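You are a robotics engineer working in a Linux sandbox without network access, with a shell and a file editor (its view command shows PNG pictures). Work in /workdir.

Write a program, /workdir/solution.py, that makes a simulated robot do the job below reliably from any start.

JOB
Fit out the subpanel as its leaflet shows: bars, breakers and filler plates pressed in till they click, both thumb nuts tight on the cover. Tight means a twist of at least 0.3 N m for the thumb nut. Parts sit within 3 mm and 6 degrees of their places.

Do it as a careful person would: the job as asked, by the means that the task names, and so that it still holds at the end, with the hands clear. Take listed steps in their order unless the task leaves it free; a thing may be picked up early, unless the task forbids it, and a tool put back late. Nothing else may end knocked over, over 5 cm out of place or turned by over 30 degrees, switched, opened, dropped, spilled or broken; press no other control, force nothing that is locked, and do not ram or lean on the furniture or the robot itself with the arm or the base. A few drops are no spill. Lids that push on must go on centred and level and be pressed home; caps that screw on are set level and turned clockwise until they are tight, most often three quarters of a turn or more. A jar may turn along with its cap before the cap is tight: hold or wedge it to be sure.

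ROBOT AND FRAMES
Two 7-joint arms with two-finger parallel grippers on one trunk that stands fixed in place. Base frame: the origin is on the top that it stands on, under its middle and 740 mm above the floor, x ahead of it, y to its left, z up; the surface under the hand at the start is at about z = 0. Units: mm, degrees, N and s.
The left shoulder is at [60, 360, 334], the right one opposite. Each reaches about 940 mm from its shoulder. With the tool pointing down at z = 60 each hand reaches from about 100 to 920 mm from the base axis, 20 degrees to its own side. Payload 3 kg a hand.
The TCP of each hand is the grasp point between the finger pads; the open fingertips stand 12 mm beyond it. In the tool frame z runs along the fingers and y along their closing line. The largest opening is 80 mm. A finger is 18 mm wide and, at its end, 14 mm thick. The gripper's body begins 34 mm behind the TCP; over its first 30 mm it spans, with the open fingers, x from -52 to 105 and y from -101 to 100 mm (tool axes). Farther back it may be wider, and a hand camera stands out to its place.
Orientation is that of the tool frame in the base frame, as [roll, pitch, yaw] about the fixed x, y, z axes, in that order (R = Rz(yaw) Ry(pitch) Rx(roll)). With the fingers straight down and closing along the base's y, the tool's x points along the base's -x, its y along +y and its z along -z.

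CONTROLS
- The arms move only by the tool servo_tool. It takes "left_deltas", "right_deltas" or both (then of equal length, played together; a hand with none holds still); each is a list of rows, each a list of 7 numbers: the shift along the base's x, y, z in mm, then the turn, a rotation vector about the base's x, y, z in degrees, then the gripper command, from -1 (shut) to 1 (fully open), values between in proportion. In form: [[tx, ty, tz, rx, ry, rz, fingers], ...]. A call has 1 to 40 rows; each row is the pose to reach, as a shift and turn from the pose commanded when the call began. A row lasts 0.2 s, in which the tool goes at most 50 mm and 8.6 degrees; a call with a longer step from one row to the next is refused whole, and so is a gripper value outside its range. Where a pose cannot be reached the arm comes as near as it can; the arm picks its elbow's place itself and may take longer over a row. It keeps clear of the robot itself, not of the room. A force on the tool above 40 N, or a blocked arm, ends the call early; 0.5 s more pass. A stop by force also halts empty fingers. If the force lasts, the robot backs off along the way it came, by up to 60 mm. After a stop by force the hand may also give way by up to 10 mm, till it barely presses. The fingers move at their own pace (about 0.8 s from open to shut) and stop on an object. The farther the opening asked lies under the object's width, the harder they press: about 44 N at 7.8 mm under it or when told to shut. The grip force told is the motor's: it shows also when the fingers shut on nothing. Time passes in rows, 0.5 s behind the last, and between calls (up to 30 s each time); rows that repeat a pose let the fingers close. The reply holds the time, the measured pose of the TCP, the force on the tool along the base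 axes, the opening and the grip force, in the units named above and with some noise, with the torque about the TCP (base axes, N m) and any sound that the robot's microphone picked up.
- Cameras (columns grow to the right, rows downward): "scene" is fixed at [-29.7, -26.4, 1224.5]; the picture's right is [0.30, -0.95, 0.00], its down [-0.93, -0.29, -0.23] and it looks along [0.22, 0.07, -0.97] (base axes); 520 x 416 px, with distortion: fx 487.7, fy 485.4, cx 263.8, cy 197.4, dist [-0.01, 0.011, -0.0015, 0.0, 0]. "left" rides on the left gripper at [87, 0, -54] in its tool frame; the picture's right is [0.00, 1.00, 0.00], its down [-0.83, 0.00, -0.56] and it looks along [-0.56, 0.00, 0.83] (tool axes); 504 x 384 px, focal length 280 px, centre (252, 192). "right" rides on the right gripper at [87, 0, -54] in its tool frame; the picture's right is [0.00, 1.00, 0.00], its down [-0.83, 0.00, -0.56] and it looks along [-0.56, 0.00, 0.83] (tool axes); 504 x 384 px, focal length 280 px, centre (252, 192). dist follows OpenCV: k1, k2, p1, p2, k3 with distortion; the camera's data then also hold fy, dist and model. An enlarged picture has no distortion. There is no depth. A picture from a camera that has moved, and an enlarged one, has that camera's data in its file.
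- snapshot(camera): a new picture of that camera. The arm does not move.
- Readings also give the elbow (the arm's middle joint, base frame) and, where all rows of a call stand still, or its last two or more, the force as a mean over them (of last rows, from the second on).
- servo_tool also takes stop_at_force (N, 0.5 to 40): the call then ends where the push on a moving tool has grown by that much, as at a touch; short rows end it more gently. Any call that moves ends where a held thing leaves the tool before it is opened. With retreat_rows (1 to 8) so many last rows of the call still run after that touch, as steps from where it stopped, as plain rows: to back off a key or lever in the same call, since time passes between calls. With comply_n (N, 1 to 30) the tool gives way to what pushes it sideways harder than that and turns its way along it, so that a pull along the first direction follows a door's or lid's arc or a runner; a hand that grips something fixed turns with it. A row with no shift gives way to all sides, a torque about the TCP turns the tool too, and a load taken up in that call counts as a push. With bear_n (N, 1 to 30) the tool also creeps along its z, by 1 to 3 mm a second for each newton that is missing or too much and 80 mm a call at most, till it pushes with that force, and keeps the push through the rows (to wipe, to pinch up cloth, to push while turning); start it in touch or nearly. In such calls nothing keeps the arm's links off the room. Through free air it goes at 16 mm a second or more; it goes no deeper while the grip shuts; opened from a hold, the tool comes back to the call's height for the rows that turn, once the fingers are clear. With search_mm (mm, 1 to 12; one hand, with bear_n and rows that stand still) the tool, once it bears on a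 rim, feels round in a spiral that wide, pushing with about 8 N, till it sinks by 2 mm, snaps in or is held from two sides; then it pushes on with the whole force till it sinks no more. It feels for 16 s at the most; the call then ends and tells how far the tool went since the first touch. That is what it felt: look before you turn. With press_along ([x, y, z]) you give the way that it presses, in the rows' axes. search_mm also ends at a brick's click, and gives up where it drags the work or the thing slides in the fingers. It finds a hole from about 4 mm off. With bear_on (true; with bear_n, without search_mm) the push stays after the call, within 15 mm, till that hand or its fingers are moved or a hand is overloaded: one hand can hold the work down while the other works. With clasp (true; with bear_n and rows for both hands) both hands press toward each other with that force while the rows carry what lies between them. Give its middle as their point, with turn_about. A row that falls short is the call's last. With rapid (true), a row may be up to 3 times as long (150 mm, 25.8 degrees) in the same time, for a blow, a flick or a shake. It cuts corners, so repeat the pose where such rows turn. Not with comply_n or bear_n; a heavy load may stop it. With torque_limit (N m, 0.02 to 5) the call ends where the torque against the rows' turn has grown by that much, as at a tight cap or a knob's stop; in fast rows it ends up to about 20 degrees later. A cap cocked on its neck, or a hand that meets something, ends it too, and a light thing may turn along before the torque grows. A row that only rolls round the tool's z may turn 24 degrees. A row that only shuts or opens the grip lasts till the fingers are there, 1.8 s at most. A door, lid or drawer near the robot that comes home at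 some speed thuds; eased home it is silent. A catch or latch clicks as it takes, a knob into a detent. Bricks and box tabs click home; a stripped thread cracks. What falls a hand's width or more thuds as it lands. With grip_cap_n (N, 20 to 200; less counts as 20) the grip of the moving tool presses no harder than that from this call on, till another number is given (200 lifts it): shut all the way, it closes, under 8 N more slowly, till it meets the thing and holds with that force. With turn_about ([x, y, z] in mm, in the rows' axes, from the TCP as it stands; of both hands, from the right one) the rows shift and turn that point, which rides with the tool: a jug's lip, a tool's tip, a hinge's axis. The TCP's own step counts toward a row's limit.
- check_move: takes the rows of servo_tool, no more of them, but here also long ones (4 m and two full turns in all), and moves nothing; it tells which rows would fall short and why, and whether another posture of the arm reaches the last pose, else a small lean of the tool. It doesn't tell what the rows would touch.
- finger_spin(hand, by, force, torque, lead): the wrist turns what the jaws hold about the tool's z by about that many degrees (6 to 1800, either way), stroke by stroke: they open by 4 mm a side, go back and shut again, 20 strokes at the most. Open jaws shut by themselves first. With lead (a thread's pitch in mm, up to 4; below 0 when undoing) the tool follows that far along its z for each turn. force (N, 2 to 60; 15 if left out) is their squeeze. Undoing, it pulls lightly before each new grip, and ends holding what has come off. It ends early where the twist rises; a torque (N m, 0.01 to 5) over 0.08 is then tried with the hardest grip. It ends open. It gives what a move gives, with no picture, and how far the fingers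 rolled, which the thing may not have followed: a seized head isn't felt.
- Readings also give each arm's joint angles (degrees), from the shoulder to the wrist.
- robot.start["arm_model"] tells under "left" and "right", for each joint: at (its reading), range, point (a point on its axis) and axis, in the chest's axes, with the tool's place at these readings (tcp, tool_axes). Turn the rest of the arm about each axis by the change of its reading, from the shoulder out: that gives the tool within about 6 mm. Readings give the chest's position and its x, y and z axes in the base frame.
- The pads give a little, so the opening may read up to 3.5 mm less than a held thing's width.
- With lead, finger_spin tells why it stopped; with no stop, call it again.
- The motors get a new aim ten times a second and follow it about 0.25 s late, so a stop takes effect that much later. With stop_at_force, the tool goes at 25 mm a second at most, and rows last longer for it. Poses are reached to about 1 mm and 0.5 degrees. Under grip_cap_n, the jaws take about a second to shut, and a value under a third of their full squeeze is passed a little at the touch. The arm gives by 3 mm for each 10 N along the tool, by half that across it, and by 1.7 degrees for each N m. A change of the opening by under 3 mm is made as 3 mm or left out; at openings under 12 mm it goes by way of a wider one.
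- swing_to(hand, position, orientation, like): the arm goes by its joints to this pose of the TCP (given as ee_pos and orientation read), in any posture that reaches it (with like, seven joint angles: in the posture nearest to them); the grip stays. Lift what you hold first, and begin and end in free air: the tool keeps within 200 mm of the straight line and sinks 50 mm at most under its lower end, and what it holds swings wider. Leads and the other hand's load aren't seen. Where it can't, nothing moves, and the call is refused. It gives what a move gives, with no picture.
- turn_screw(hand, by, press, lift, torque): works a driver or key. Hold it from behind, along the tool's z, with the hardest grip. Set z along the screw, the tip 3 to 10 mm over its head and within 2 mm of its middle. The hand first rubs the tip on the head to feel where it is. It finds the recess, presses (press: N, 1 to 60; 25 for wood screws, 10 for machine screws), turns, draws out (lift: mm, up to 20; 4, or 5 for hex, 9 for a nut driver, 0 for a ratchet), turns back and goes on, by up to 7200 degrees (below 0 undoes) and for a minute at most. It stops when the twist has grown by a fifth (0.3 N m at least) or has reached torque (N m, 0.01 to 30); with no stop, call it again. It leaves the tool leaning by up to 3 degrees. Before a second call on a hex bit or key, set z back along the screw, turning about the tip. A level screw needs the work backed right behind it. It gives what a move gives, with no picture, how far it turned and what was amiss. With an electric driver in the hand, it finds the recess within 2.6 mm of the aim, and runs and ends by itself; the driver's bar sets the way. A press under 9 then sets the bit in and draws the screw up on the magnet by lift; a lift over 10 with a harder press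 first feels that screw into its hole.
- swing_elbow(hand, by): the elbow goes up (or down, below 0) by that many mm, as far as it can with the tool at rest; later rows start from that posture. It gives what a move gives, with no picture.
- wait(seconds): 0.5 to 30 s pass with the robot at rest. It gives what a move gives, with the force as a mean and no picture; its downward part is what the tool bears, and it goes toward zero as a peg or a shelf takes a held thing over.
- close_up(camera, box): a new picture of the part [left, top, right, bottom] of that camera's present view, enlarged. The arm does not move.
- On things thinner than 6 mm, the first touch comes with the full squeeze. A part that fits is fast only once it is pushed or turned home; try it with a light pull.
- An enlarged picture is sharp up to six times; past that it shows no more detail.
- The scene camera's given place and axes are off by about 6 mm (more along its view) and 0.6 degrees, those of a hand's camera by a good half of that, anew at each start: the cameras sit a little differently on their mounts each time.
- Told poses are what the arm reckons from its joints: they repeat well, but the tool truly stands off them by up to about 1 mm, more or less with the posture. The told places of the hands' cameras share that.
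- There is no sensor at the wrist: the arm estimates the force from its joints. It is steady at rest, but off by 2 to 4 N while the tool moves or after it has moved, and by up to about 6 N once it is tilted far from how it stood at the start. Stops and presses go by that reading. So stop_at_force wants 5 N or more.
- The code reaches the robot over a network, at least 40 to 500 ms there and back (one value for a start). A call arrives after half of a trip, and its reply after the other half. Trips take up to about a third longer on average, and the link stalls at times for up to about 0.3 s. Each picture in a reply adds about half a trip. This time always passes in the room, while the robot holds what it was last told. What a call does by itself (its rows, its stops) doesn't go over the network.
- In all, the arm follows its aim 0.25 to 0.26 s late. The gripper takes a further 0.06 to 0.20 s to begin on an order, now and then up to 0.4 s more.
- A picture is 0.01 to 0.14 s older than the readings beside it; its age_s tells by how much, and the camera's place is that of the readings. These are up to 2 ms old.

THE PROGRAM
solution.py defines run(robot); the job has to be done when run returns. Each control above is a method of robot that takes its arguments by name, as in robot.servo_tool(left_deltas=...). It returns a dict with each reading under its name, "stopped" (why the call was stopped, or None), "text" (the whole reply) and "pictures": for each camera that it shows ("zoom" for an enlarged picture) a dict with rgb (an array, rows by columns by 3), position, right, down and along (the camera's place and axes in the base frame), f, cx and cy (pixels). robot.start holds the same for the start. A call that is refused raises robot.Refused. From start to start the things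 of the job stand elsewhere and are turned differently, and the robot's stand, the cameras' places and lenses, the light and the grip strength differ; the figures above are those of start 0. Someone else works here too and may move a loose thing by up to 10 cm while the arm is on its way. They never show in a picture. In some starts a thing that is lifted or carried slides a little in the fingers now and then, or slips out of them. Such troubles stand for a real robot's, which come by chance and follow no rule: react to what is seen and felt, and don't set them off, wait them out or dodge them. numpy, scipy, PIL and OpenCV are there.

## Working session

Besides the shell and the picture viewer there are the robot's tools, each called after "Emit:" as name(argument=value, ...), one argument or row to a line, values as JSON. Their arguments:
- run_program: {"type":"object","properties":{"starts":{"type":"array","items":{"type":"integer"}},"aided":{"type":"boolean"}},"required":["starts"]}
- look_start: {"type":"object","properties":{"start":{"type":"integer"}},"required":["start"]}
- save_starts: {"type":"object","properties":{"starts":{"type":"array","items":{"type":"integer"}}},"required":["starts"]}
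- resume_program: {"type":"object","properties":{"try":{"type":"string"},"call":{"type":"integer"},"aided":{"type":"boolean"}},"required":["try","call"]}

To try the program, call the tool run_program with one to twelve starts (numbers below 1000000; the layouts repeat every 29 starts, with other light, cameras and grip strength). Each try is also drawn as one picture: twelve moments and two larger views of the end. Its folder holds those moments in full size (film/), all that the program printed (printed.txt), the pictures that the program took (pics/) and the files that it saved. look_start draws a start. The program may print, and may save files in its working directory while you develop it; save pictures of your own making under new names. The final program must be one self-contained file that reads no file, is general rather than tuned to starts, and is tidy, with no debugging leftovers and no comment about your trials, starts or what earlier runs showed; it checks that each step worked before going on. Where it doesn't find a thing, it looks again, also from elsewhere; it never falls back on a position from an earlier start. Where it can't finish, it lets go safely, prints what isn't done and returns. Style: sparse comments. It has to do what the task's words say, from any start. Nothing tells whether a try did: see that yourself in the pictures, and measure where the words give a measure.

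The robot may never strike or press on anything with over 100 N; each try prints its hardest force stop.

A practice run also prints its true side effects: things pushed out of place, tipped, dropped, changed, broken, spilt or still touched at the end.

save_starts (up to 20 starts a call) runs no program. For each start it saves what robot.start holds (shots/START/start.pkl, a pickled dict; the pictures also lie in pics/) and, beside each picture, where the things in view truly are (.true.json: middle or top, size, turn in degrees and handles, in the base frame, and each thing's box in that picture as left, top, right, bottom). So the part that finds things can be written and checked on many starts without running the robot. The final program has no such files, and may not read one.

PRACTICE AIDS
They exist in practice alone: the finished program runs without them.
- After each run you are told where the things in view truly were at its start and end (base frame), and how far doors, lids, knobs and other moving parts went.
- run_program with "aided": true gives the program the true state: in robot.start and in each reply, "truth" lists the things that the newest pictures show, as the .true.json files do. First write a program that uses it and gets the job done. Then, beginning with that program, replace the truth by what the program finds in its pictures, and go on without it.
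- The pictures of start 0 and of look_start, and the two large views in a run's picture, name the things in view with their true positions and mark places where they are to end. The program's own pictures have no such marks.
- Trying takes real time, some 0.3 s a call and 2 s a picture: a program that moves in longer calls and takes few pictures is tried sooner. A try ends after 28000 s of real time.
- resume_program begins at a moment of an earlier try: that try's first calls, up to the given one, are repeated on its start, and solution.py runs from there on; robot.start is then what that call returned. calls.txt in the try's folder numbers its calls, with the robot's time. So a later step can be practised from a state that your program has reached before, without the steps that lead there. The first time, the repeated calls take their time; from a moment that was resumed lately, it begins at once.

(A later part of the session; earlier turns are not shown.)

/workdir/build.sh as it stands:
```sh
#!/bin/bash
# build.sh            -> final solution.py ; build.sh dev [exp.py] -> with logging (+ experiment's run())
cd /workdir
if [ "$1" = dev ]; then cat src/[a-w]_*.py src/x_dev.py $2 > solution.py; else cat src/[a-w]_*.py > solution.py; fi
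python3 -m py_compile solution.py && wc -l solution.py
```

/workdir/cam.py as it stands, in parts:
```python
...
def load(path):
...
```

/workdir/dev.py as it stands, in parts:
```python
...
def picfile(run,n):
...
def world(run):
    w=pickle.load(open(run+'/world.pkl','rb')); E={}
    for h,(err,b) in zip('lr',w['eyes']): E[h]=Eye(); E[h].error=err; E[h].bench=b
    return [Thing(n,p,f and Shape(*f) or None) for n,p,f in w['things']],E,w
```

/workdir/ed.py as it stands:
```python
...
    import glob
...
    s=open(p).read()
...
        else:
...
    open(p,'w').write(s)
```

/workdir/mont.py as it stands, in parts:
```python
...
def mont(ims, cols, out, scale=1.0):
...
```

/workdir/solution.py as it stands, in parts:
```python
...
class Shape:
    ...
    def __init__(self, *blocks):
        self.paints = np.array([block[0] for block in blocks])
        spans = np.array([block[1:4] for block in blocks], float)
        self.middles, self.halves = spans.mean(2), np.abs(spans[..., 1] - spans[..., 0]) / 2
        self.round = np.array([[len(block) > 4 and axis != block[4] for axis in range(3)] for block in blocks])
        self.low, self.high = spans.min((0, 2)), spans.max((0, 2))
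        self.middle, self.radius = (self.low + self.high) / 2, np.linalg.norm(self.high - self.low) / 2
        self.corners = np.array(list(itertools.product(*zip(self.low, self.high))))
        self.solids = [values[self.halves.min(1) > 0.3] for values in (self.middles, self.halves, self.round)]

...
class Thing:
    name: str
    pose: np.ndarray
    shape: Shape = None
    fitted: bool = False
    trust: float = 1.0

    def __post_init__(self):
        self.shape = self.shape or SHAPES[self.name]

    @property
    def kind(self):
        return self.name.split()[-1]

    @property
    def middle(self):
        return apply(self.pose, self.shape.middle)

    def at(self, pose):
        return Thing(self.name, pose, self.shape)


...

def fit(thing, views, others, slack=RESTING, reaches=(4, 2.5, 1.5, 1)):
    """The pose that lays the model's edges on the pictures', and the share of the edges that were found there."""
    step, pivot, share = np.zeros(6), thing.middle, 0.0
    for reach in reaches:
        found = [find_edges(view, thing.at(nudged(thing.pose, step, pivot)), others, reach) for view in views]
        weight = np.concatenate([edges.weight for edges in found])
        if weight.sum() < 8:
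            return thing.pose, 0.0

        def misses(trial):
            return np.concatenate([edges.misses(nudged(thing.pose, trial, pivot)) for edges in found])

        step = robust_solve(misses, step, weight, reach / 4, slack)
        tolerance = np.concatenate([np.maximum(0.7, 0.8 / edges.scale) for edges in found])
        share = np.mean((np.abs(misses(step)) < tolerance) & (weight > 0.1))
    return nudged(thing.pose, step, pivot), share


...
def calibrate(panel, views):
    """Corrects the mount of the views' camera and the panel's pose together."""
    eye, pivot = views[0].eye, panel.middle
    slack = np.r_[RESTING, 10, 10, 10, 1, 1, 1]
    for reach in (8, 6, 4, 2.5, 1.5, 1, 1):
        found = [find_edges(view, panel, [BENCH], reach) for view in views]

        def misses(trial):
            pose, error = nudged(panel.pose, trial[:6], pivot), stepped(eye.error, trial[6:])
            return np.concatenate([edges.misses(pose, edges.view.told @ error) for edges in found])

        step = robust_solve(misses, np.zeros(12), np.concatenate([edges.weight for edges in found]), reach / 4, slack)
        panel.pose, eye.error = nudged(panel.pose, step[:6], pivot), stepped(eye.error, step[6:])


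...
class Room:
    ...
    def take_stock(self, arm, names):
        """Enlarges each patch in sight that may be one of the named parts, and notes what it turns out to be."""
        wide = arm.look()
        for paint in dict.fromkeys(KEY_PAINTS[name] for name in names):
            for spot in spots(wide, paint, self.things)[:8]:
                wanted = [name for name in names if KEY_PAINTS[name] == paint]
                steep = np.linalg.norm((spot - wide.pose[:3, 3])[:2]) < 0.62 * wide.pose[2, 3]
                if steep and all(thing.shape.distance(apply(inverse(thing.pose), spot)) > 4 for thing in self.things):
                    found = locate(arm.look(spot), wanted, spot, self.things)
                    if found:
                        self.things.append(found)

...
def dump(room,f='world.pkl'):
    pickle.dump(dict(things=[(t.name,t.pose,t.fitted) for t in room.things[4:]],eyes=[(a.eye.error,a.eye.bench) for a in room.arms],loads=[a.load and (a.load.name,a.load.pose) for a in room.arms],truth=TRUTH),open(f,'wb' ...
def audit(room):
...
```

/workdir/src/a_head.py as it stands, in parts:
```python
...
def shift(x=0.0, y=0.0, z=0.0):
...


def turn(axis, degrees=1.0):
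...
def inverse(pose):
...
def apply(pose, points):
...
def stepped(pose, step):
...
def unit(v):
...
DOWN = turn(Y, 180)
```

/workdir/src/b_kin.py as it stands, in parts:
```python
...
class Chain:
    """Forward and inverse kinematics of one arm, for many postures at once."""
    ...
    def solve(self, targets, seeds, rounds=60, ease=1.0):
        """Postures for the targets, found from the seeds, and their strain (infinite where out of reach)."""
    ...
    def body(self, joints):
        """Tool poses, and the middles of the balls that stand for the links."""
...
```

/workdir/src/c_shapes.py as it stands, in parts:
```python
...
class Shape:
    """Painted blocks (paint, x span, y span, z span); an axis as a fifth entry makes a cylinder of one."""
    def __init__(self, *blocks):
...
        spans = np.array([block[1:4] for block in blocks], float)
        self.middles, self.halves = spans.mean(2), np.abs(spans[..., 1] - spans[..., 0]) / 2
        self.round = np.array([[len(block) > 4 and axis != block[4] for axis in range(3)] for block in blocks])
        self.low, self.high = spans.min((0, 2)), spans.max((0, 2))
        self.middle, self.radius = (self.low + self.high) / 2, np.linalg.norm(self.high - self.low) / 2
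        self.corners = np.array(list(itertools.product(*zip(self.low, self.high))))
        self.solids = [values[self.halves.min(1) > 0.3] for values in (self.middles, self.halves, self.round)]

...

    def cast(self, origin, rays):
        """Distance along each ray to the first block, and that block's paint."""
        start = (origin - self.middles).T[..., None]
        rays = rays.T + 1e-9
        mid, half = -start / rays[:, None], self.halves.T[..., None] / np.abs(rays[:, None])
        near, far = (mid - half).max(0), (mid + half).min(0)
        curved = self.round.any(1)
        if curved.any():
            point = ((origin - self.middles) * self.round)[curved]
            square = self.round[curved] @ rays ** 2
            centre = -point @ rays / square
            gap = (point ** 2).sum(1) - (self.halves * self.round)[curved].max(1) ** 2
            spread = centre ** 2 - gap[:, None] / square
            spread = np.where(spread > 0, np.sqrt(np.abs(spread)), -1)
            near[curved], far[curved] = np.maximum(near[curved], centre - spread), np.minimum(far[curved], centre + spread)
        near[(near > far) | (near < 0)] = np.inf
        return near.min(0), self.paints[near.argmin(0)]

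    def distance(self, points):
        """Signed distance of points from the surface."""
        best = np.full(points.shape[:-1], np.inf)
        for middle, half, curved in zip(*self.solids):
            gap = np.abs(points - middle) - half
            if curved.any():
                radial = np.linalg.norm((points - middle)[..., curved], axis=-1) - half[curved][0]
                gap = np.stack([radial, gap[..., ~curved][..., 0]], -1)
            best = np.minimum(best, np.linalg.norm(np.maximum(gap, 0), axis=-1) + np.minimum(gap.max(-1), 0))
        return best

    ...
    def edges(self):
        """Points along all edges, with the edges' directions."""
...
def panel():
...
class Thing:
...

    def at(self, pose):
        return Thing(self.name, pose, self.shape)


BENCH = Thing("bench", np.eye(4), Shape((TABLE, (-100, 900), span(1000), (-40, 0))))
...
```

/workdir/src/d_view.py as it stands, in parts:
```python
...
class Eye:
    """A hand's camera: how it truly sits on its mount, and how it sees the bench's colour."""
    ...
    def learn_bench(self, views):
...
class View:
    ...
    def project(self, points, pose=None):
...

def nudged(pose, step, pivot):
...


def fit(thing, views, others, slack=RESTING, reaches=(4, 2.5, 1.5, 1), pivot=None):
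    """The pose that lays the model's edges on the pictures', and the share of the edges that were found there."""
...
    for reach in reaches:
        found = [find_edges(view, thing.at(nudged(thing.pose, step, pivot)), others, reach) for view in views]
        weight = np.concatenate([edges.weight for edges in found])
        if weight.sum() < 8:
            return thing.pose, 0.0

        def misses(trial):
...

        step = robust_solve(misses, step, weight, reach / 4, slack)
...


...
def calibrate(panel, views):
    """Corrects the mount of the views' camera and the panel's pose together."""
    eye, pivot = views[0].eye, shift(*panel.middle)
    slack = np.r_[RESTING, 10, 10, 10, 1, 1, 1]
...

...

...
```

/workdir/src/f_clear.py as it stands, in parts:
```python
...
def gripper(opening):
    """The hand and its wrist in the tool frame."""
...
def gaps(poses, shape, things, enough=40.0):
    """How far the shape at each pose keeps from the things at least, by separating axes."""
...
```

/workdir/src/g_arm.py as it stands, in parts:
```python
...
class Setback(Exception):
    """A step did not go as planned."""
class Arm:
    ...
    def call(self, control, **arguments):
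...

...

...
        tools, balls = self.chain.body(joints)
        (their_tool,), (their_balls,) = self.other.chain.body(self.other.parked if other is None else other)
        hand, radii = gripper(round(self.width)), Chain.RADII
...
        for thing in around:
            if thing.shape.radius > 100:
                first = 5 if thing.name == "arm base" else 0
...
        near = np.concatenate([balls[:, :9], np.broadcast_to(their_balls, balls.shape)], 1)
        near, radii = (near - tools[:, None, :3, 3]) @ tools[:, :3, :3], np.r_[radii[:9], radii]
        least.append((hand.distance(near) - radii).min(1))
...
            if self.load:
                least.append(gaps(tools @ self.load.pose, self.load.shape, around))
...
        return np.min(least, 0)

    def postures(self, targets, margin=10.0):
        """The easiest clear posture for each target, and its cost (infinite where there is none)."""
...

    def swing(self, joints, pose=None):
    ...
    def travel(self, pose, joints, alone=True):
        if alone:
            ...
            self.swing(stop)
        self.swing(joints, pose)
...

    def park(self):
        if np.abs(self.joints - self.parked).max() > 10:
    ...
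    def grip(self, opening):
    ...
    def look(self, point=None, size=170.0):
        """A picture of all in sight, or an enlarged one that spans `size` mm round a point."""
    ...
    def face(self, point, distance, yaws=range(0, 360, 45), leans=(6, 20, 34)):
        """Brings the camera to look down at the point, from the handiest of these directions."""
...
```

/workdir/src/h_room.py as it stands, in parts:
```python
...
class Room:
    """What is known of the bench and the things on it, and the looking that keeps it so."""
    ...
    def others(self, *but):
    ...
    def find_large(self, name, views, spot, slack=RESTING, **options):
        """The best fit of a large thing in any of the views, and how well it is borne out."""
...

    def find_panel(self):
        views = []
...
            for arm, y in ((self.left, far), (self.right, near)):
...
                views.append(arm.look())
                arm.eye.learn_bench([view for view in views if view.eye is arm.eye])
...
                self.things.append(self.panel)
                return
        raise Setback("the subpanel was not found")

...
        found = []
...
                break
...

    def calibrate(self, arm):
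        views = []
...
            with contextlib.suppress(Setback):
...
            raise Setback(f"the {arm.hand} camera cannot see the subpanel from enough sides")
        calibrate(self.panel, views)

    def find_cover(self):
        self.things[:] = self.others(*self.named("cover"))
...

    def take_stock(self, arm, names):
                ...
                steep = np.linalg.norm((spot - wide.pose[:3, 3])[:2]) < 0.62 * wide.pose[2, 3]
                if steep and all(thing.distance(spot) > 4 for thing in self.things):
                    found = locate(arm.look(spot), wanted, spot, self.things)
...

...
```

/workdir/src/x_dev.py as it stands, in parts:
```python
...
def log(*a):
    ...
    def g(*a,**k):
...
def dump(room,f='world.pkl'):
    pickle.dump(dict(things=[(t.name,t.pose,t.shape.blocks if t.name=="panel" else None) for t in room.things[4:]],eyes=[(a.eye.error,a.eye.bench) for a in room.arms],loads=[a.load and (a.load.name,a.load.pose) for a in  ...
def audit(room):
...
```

```bash
cd /workdir
python3 - <<'EOF'
def sub(p,*pairs):
    s=open(p).read()
    for a,b in zip(pairs[::2],pairs[1::2]):
        assert s.count(a)==1,(p,a,s.count(a)); s=s.replace(a,b)
    open(p,'w').write(s)
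open('/workdir/ed.py','w').write('''def sub(p,*pairs):
    import glob
    p=glob.glob('/workdir/src/'+p+'_*.py')[0] if len(p)==1 else p
    s=open(p).read()
    for a,b in zip(pairs[::2],pairs[1::2]):
        if isinstance(a,tuple):
            assert s.count(a[0])==1,(p,a,s.count(a[0])); i=s.index(a[0]); j=s.index(a[1],i+1) if a[1] else len(s); s=s[:i]+b+s[j:]
        else:
            assert s.count(a)==1,(p,a,s.count(a)); s=s.replace(a,b)
    open(p,'w').write(s)
''')
EOF
python3 - <<'EOF'
from ed import sub
sub('c','''        self.paints = np.array([block[0] for block in blocks])
''','''        self.blocks, self.paints = blocks, np.array([block[0] for block in blocks])
''','''    def cast(self, origin, rays):''','''    def joined(self, other, place):
        return Shape(*self.blocks, *[(block[0], *np.add(block[1:4], np.c_[place]), *block[4:]) for block in other.blocks])

    def cast(self, origin, rays):''',"    fitted: bool = False\n","")
sub('d',('def nudged','def fit'),'''def nudged(pose, step, pivot):
    return pivot @ stepped(np.eye(4), step) @ inverse(pivot) @ pose


''','reaches=(4, 2.5, 1.5, 1)):','reaches=(4, 2.5, 1.5, 1), pivot=None):',
'    step, pivot, share = np.zeros(6), thing.middle, 0.0','    step, pivot, share = np.zeros(6), shift(*thing.middle) if pivot is None else pivot, 0.0',
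'views[0].eye, panel.middle','views[0].eye, shift(*panel.middle)')
sub('g','''        self.swing(joints, pose)

''','''        self.swing(joints, pose)
        self.call("wait", seconds=0.5)

''',('    def room(self','    def postures'),'''    def room(self, joints, other=None, working=False):
        """Clearance of each posture from the things, the arm itself and the other arm (parked, unless told).

        A working hand may come near the things, so only the links are then kept from them."""
        tools, balls = self.chain.body(joints)
        (their_tool,), (their_balls,) = self.other.chain.body(self.other.parked if other is None else other)
        hand, radii = gripper(round(self.width)), Chain.RADII
        around = [*self.things, Thing("hand", their_tool, gripper(round(self.other.width)))]
        least = [(np.linalg.norm(balls[:, :, None] - their_balls, axis=3) - radii[:, None] - radii).min((1, 2))]
        for thing in around:
            if thing.shape.radius > 100:
                first = 5 if thing.name == "arm base" else 0
                least.append((thing.distance(balls[:, first:]) - radii[first:]).min(1))
        near = np.concatenate([balls[:, :9], np.broadcast_to(their_balls, balls.shape)], 1)
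        near, radii = (near - tools[:, None, :3, 3]) @ tools[:, :3, :3], np.r_[radii[:9], radii]
        least.append((hand.distance(near) - radii).min(1))
        if not working:
            least.append(gaps(tools, hand, around + ([self.other.held] if self.other.load else [])))
            if self.load:
                least.append(gaps(tools @ self.load.pose, self.load.shape, around))
                least.append((self.load.distance(near) - radii).min(1))
        return np.min(least, 0)

''')
sub('c','''    def at(self, pose):''','''    def distance(self, points):
        return self.shape.distance(apply(inverse(self.pose), points))

    def at(self, pose):''')
sub('h',('    def find_panel','    def find_cover'),'''    def find_panel(self):
        views = []
        for x, near, far in ((340, -40, 300), (480, 60, 200), (220, 100, 140)):
            for arm, y in ((self.left, far), (self.right, near)):
                arm.face((x, y, 0), 520, yaws=(0,), leans=(10,))
                views.append(arm.look())
                arm.eye.learn_bench([view for view in views if view.eye is arm.eye])
            self.panel, trust = self.find_large("panel", views[-2:], (x, (near + far) / 2), yaws=range(0, 360, 12))
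            if trust > 0.2:
                self.things.append(self.panel)
                return
        raise Setback("the subpanel was not found")

    def find_leaflet(self):
        found = []
        for y in self.panel.middle[1] + np.array([0, 150, -150]):
            view = self.face((640, y, 130), 440, yaws=(0,), leans=(30,)).look()
            found.append(self.find_large("leaflet", [view], (700, y), yaws=range(-120, -59, 10)))
            if found[-1][1] > 0.4:
                break
        self.things.append(max(found, key=operator.itemgetter(1))[0])

    def calibrate(self, arm):
        views = []
        for yaw, lean, distance, along in ((90, 6, 440, 80), (90, 34, 190, -30), (0, 34, 430, -80), (0, 6, 200, 0),
                                           (-90, 6, 440, -80), (-90, 34, 190, 30), (-180, 15, 400, 80), (-180, 20, 200, 0)):
            yaw = yaw if arm is self.left else -yaw
            with contextlib.suppress(Setback):
                arm.face(apply(self.panel.pose, (along, 0, 40)), distance, yaws=(yaw, yaw - 20, yaw + 20), leans=(lean,))
                views += [arm.look(apply(self.panel.pose, (x, 0, 30)), 200) for x in (-70, 70)]
        if len(views) < 8:
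            raise Setback(f"the {arm.hand} camera cannot see the subpanel from enough sides")
        calibrate(self.panel, views)

''','thing.shape.distance(apply(inverse(thing.pose), spot))','thing.distance(spot)')
sub('x','(t.name,t.pose,t.fitted)','(t.name,t.pose,t.shape.blocks if t.name=="panel" else None)')
sub('/workdir/dev.py','Thing(n,p,fitted=f)','Thing(n,p,f and Shape(*f) or None)')
EOF
cat > src/i_grasp.py <<'EOF'


# ---------------------------------------------------------------- grasps

HOVER, MOST_LEAN = 85.0, 53.0


@dataclass(eq=False)
class Grasp:
    """The tool's pose in a part's frame."""
    pose: np.ndarray
    width: float
    cost: float = 0.0
    seats: bool = True

    def opening(self, spare):
        return min(80, round(self.width + spare))


@dataclass
class Hold:
    """A grasp that an arm can take on a part at a pose."""
    cost: float
    arm: Arm
    grasp: Grasp
    pose: np.ndarray


def pinches(part):
    """Closing line, width, middle, how far the fingertips may pass the middle, cost, and whether it can seat the part."""
    if part.kind == "breaker":
        half = part.shape.halves[0, 0]
        across = [(X, 2 * half, middle, 20, 0.3, False) for middle in ((0, 0, 42), (0, -14, 26), (0, 14, 26))]
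        return across + [pinch for deep, cost in ((half - 2.5, 0), (8 - half, 2)) for pinch in (
            (Y, 46, (0, 0, 54), (deep, 9, 9), cost, not cost), (Z, 58, (0, 13, 29), (deep, 10, 10), cost + 0.3, False),
            *[(Z, 44, (0, y, 22), (deep, 9, 9), cost + 1, False) for y in (-34, 34)])]
    if part.kind == "bar":
        return ([(Y, 16, (x, 0, 8), (20, 20, 6), abs(x) / 40, abs(x) < 30) for x in (0, -12, 12, -24, 24, -40, 40)]
                + [(Z, 24, (x, 0, 12), (20, 5.4, 20), abs(x) / 80, False) for x in (0, -20, 20, -38, 38)])
    if part.kind == "plate":
        return [(Y, 28, (0, 0, 20), 9, 0, True), (X, 10, (0, 0, 20), 9, 0.7, True), (Y, 56, (0, 0, 9), 7, 1, False)]
    if part.kind == "nut":
        return [(turn(Z, yaw)[:3, 0], 26.6, (0, 0, 9), (10, 10, 4), 0, True) for yaw in range(0, 180, 30)] + [(Z, 18, (0, 0, 9), 9, 1, False)]
    return [(Y, 14, (0, -21, 14), (20, 20, 9), 0, True)]


@functools.lru_cache(maxsize=None)
def grasps(name):
    part, found = Thing(name, np.eye(4)), []
    for closing, width, middle, limits, cost, seats in pinches(part):
        for angle, side in itertools.product(range(0, 360, 15), (1, -1)):
            back = np.round(turn(closing, angle)[:3, :3] @ (X if closing[2] else Z), 9)
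            pose = np.eye(4)
            pose[:3, :3] = np.transpose([np.cross(back, side * closing), side * closing, -back])
            pose[:3, 3] = middle + np.sign(back) * np.maximum(0, np.abs(pose[:3, :3]) @ (9, 0, 12) - limits)
            slant = {"breaker": 0.7, "bar": 0.9}.get(part.kind, 0.99)
            upright = (abs(back[2]) if part.kind == "nut" else back[2]) > slant
            if gaps(pose[None], gripper(round(width) + 4), [part])[0] > 0.5:
                found.append(Grasp(pose, width, cost, seats and upright))
    return found


def squared(part):
    """The pose that a leaning bar takes as the jaws shut on it."""
    if part.kind != "bar" or abs(part.pose[2, 2]) > 0.5:
        return part.pose
    up = part.pose[:3, 2]
    return nudged(part.pose, np.r_[0, 0, 0, unit(np.cross(Z, up)) * np.degrees(np.arcsin(up[2]))], shift(*part.middle))


def above(pose, height=HOVER):
    return shift(z=height) @ pose


def approaches(arm, tools):
    """Postures above the tool poses from which the arm can come straight down, and their cost."""
    joints, cost = arm.postures(above(tools), 3)
    lower, strain = arm.chain.solve(tools, joints, 12, 0)
    return joints, np.where(arm.room(lower, working=True) > 8, np.sqrt(np.maximum(cost, strain)), np.inf)


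def holds(arms, choices, around, spare, margin):
    """The pairs of part pose and grasp that each arm can get to, with the jaws `spare` mm wider than the part."""
    if not choices:
        return []
    tools = np.array([pose @ grasp.pose for pose, grasp in choices])
    lean = np.degrees(np.arccos(np.clip(-tools[:, 2, 2], -1, 1)))
    openings, gap = np.array([grasp.opening(spare) for _, grasp in choices]), np.full(len(tools), -np.inf)
    for opening in np.unique(openings[lean < MOST_LEAN]):
        some = np.flatnonzero((openings == opening) & (lean < MOST_LEAN))
        some = some[gaps(tools[some], gripper(opening), [BENCH]) > min(margin, 0.8)]
        path = np.concatenate([above(tools[some], rise) for rise in (0, 25, 55)])
        gap[some] = gaps(path, gripper(opening), [thing for thing in around if thing is not BENCH], 12).reshape(3, -1).min(0)
    clear, found = np.flatnonzero(gap > margin), []
    for arm in arms if len(clear) else ():
        far = np.linalg.norm(tools[clear, :2, 3] - arm.chain.points[0, :2], axis=1)
        cost = 0.7 * approaches(arm, tools[clear])[1] + (lean[clear] / 45) ** 2 + ((12 - gap[clear]) / 7) ** 2 + (far / 800) ** 4
        found += [Hold(value + choices[k][1].cost, arm, choices[k][1], choices[k][0]) for k, value in zip(clear, cost) if value < np.inf]
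    return sorted(found, key=operator.attrgetter("cost"))


@functools.lru_cache(maxsize=None)
def elbow_room(giving, taking):
    """How far two hands on the same part keep apart while one comes and the other goes."""
    poses = [inverse(giving.pose @ shift(z=-back)) @ taking.pose @ shift(z=-out) for back, out in ((0, 0), (0, 30), (0, 60), (30, 0), (60, 0))]
    return gaps(np.array(poses), gripper(taking.opening(20)), [Thing("hand", np.eye(4), gripper(giving.opening(14)))]).min()


def meetings(giver, taking, spot):
    """Poses and postures, the handiest first, in which the giver offers its load to the other hand, held back from it."""
    offer = giver.load.pose @ taking.pose @ shift(z=-70)
    mean = Z + offer[:3, 2]
    level = np.eye(4)
    level[:3, :3] = Rotation.align_vectors([-Z, X], [unit(mean) if np.linalg.norm(mean) > 0.2 else -X, unit(Z - offer[:3, 2])])[0].as_matrix()
    tools = np.array([shift(spot[0], spot[1], height) @ turn(Z, yaw) @ turn(Y, pitch) @ level
                      for height in (150, 230) for yaw in range(0, 360, 30) for pitch in (0, -20, 20)])
    (own, cost), (their, their_cost) = giver.postures(tools, 20), giver.other.postures(tools @ offer, 20)
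    closer, strain = giver.other.chain.solve(tools @ offer @ shift(z=70), their, 12, 0)
    cost = cost + np.maximum(their_cost, strain) + giver.chain.solve(tools @ shift(z=-70), own, 12, 0)[1] + tools[:, 2, 3] / 150
    cost[gaps(tools @ offer @ shift(z=70), gripper(60), giver.things) < 15] = np.inf
    for k in np.argsort(cost)[:np.isfinite(cost).sum()]:
        if giver.other.room(np.array([their[k], closer[k]]), own[k], working=True).min() > 25:
            yield (tools[k], own[k]), (tools[k] @ offer, their[k])
EOF
cat > tmp/plan0.py <<'EOF'
import sys; sys.path.insert(0,'.')
from dev import *
class R: start=pickle.load(open('shots/0/start.pkl','rb'))
room=Room(R); T,E,w=world('runs/009_start0'); room.things+=T; room.panel=T[0]
for p in T[2:]:
    if p.name=='rest': continue
    t=time.time(); G=grasps(p.name); H=holds(room.arms,[(squared(p),g) for g in G],room.others(p),16,2.5)
    print(p.name,p.middle,len(G),sum(g.seats for g in G),len(H),f'{time.time()-t:.1f}s',[(h.arm.hand[0],round(h.cost,1),h.grasp.width,h.grasp.pose[:3,3].round().tolist()) for h in H[:1]+[h for h in H if h.grasp.seats][:2]])
G=grasps('white bar')
for a in G:
    if a.width==24 and a.pose[0,3]>30 and a.pose[1,2]<-.6 and a.pose[0,2]<=0:
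        print(a.pose[:3,3],a.pose[:3,2],a.pose[:3,0],[(int(b.pose[0,3]),int(b.pose[0,0]),round(elbow_room(a,b))) for b in G if b.seats and b.pose[2,2]<-.99 and b.pose[0,3]<=0])
EOF
export OMP_NUM_THREADS=1; python3 tmp/plan0.py
```

```text
cover [276.69 601.2   22.07] 10 2 10 0.2s [('l', np.float64(1.1), 14, [0.0, -21.0, 19.0]), ('l', np.float64(1.2), 14, [0.0, -21.0, 17.0]), ('l', np.float64(1.3), 14, [0.0, -21.0, 17.0])]
thumb nut [459.93 165.77   9.  ] 336 24 6 0.1s [('l', np.float64(0.6), 26.6, [4.0, 0.0, 20.0])]
white bar [460.96  -9.02   7.41] 370 30 29 0.4s [('r', np.float64(0.7), 24, [-20.0, 9.0, 12.0])]
red breaker [111.4   34.93  12.55] 271 14 2 0.2s [('r', np.float64(4.7), 44, [16.0, -34.0, 22.0])]
blue breaker [145.32 168.84  34.5 ] 271 14 20 0.4s [('r', np.float64(0.5), 46, [0.0, 0.0, 57.0]), ('r', np.float64(0.5), 46, [0.0, 0.0, 57.0]), ('r', np.float64(0.6), 46, [-2.0, 0.0, 59.0])]
green bar [246.59 -34.95   7.41] 370 30 30 0.4s [('l', np.float64(0.5), 24, [0.0, 9.0, 12.0])]
thumb nut [215.7  133.95   9.  ] 336 24 0 0.0s []
red breaker [ 563.33 -128.86   12.55] 271 14 93 0.2s [('r', np.float64(0.5), 46, [4.0, 0.0, 57.0]), ('r', np.float64(1.4), 46, [5.0, 0.0, 60.0])]
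blue breaker [ 315.59 -133.11   12.55] 271 14 103 0.3s [('r', np.float64(0.5), 46, [4.0, 0.0, 57.0]), ('r', np.float64(1.3), 46, [5.0, 0.0, 60.0]), ('l', np.float64(1.8), 46, [5.0, 0.0, 60.0])]
yellow breaker [563.25   4.79  12.55] 271 14 20 0.2s [('r', np.float64(1.7), 44, [4.0, -37.0, 22.0])]
filler plate [ 457.58 -211.79   11.  ] 98 4 31 0.2s [('r', np.float64(0.3), 28, [3.0, 0.0, 25.0]), ('r', np.float64(0.4), 28, [0.0, 0.0, 23.0]), ('l', np.float64(0.8), 28, [0.0, 0.0, 23.0])]
blue breaker [121.6  -75.12  12.55] 271 14 19 0.2s [('l', np.float64(1.0), 58, [4.0, 11.0, 29.0])]
filler plate [ 269.69 -220.85   11.  ] 98 4 40 0.2s [('l', np.float64(0.6), 28, [0.0, 0.0, 23.0]), ('l', np.float64(0.6), 28, [0.0, 0.0, 23.0]), ('l', np.float64(0.7), 28, [0.0, 0.0, 23.0])]
main breaker [ 452.32 -307.47   25.25] 259 14 88 0.5s [('r', np.float64(0.2), 46, [0.0, 0.0, 57.0]), ('r', np.float64(1.1), 46, [0.0, 0.0, 60.0])]
[38.    9.45 12.  ] [-0.71 -0.71 -0.  ] [ 0.71 -0.71  0.  ] [(0, -1, 2), (0, 1, -4), (-12, -1, 5), (-12, 1, -4), (-24, -1, 10), (-24, 1, -4)]
[38.    9.45 12.  ] [-0.71 -0.71 -0.  ] [-0.71  0.71  0.  ] [(0, -1, 2), (0, 1, -4), (-12, -1, 5), (-12, 1, -4), (-24, -1, 10), (-24, 1, -4)]
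[38.    9.49 12.  ] [-0.5  -0.87 -0.  ] [ 0.87 -0.5   0.  ] [(0, -1, 2), (0, 1, -1), (-12, -1, 4), (-12, 1, -1), (-24, -1, 10), (-24, 1, -1)]
[38.    9.49 12.  ] [-0.5  -0.87 -0.  ] [-0.87  0.5   0.  ] [(0, -1, 2), (0, 1, -1), (-12, -1, 4), (-12, 1, -1), (-24, -1, 10), (-24, 1, -1)]
[38.    8.52 12.  ] [-0.26 -0.97 -0.  ] [ 0.97 -0.26  0.  ] [(0, -1, 0), (0, 1, 0), (-12, -1, 0), (-12, 1, 0), (-24, -1, 6), (-24, 1, 1)]
[38.    8.52 12.  ] [-0.26 -0.97 -0.  ] [-0.97  0.26  0.  ] [(0, -1, 0), (0, 1, 0), (-12, -1, 0), (-12, 1, 0), (-24, -1, 6), (-24, 1, 1)]
[38.   6.6 12. ] [-0. -1. -0.] [1. 0. 0.] [(0, -1, -12), (0, 1, -12), (-12, -1, 0), (-12, 1, 0), (-24, -1, 0), (-24, 1, 0)]
[38.   6.6 12. ] [-0. -1. -0.] [-1.  0.  0.] [(0, -1, -12), (0, 1, -12), (-12, -1, 0), (-12, 1, 0), (-24, -1, 0), (-24, 1, 0)]
```

```bash
cd /workdir && cat > tmp/e3.py <<'EOF'
def run(robot):
    room=Room(robot); L,R=room.arms; Q=[]
    def go(a,T):
        j,c=a.postures([T]); a.travel(T,j[0],alone=False)
    try:
        P=np.array([380,-60,330.])
        TR=shift(*P)@turn(X,45)@turn(Z,90)@DOWN
        T=turn(Z,-90)@turn(Y,-11)@DOWN; T[:3,3]=apply(TR,(0,0,-60))-(T@Eye.MOUNT@shift(z=420))[:3,3]
        go(L,T); R.grip(40)
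        for roll in (0,90,-90):
            go(R,TR@turn(Z,roll)); L.look(apply(TR,(0,0,-70)),230); Q.append((NCALL[0],R.pose)); L.look(apply(TR,(0,0,-15)),80); Q.append((NCALL[0],R.pose))
        G=grasps('white bar'); L.grip(34); R.grip(24)
        def pick(w,x,zx,xs,zy=None): return [g for g in G if g.width==w and abs(g.pose[0,3]-x)<1 and abs(g.pose[0,2]-zx)<.05 and g.pose[0,0]*xs>0 and (g.pose[2,2]<-.5 if w==16 else g.pose[1,2]*zy>.5)][0]
        for a in (pick(24,38,0,1,-1),pick(24,38,-.5,1,-1)):
            R.load=Thing('white bar',inverse(a.pose))
            for b in (pick(16,0,0,-1),pick(16,-12,0,-1),pick(16,-24,0,-1),pick(16,-40,0,-1),pick(16,-24,.26,-1),pick(16,-40,.5,-1)):
                (ta,ja),(tb,jb)=next(meetings(R,b,(380,-100)))
                L.park(); R.travel(ta,ja,alone=False); L.travel(tb,jb,alone=False)
                d=tb[:3,2]
                r=robot.check_move(left_deltas=[[*(d*k*5).tolist(),0,0,0,-.15] for k in range(1,18)])
                log('CHECK',a.pose[:3,2],b.pose[:3,3],b.pose[:3,2],elbow_room(a,b),r['text'][:260].replace('\n',' '))
    except Exception: log(traceback.format_exc())
    dump(room); pickle.dump(Q,open('q.pkl','wb'))
EOF
./build.sh dev tmp/e3.py
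```

```text
1156 solution.py
```

Emit:
run_program(
  starts=[0],
  aided=true,
)

```text
start 0: the program ran to its end; ended at 186 s after 112 calls; force stops 0; side effects: none; picture: runs/011_start0/film.png
truly, at the start (base frame, mm): subpanel cover middle [277.0, 601.0, 22.0], turned -58.0 degrees; white neutral bar middle [461.0, -9.0, 7.0], turned 71.0 degrees; green ground bar middle [247.0, -35.0, 7.0], turned 33.0 degrees; white main breaker middle [454.0, -308.0, 25.0], turned 40.0 degrees; red breaker middle [111.0, 35.0, 12.0], turned -62.0 degrees; blue breaker middle [145.0, 169.0, 35.0], turned 157.0 degrees; blue breaker middle [316.0, -134.0, 12.0], turned 99.0 degrees; yellow breaker middle [564.0, 4.0, 12.0], turned 96.0 degrees; red breaker middle [565.0, -130.0, 12.0], turned -36.0 degrees; blue breaker middle [122.0, -76.0, 12.0], turned -119.0 degrees; filler plate middle [458.0, -213.0, 11.0], turned 49.0 degrees; filler plate middle [271.0, -222.0, 11.0], turned -73.0 degrees; thumb nut middle [216.0, 134.0, 9.0], turned -91.0 degrees; thumb nut middle [460.0, 166.0, 9.0], turned 9.0 degrees; subpanel leaflet middle [652.0, 275.0, 133.0], turned -91.0 degrees; cover rest middle [310.0, 521.0, 9.0], turned -70.0 degrees
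truly, at the end (base frame, mm): subpanel cover middle [277.0, 601.0, 22.0], turned -58.0 degrees; white neutral bar middle [461.0, -9.0, 7.0], turned 71.0 degrees; green ground bar middle [247.0, -35.0, 7.0], turned 33.0 degrees; white main breaker middle [454.0, -308.0, 25.0], turned 40.0 degrees; red breaker middle [111.0, 35.0, 12.0], turned -62.0 degrees; blue breaker middle [145.0, 169.0, 35.0], turned 157.0 degrees; blue breaker middle [316.0, -134.0, 12.0], turned 99.0 degrees; yellow breaker middle [564.0, 4.0, 12.0], turned 96.0 degrees; red breaker middle [565.0, -130.0, 12.0], turned -36.0 degrees; blue breaker middle [122.0, -76.0, 12.0], turned -119.0 degrees; filler plate middle [458.0, -213.0, 11.0], turned 49.0 degrees; filler plate middle [271.0, -222.0, 11.0], turned -73.0 degrees; thumb nut middle [216.0, 134.0, 9.0], turned -91.0 degrees; thumb nut middle [460.0, 166.0, 9.0], turned 9.0 degrees
```

```bash
cd /workdir && grep -vE "^#.*(swing<|look<|travel<)" runs/011_start0/log.txt | cut -c1-330; grep REFUSED runs/011_start0/log.txt; cat > tmp/hand.py <<'EOF'
import sys; sys.path.insert(0,'.')
from dev import *
run='runs/011_start0'; _,E,_=world('runs/009_start0'); ims=[]
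for n,p in pickle.load(open(run+'/q.pkl','rb')):
    v=View(load(picfile(run,n)),E['l']); im=v.rgb[:,:,::-1].copy()
    for q in v.project(apply(p,gripper(40).edges[0])): cv2.circle(im,tuple((q*16).astype(int).tolist()),6,(0,0,255),-1,cv2.LINE_AA,4)
    ims.append(im)
mont(ims[::2]+ims[1::2],3,'tmp/a.png',1)
EOF
python3 tmp/hand.py
```

```text
# 3 r move<grip<run 4.6 [557.3 -36.7 309.9] F [0.2 0.  0. ] w 39.9 
# 16 l move<grip<run 22.8 [379.8  99.9 632.1] F [-0.1  1.7 -0.4] w 33.8 
# 17 r move<grip<run 24.2 [380.1 -59.6 330.2] F [ 1.3 -0.8 -2.2] w 23.9 
CHECK [-0. -1. -0.] [ 0.  0. 14.] [-0. -0. -1.] -12.0 every row is in reach
CHECK [-0. -1. -0.] [-12.   0.  14.] [-0. -0. -1.] 0.0 every row is in reach
CHECK [-0. -1. -0.] [-24.   0.  14.] [-0. -0. -1.] 0.0 every row is in reach
CHECK [-0. -1. -0.] [-40.   0.  14.] [-0. -0. -1.] 8.0 every row is in reach
CHECK [-0. -1. -0.] [-24.     0.    15.92] [ 0.26 -0.   -0.97] 6.6 every row is in reach
CHECK [-0. -1. -0.] [-40.     0.    16.89] [ 0.5  -0.   -0.87] 19.77 every row is in reach
CHECK [-0.5  -0.87 -0.  ] [ 0.  0. 14.] [-0. -0. -1.] 2.0 every row is in reach
CHECK [-0.5  -0.87 -0.  ] [-12.   0.  14.] [-0. -0. -1.] 3.81 every row is in reach
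Traceback (most recent call last):
  File "solution.py", line 1151, in run
    L.park(); R.travel(ta,ja,alone=False); L.travel(tb,jb,alone=False)
                                           ~~~~~~~~^^^^^^^^^^^^^^^^^^^
  File "solution.py", line 812, in travel
    for stop in self.route(joints)[:-1]:
                ~~~~~~~~~~^^^^^^^^
  File "solution.py", line 799, in route
    raise Setback(f"no clear way for the {self.hand} arm")
<run_path>.Setback: no clear way for the left arm
```

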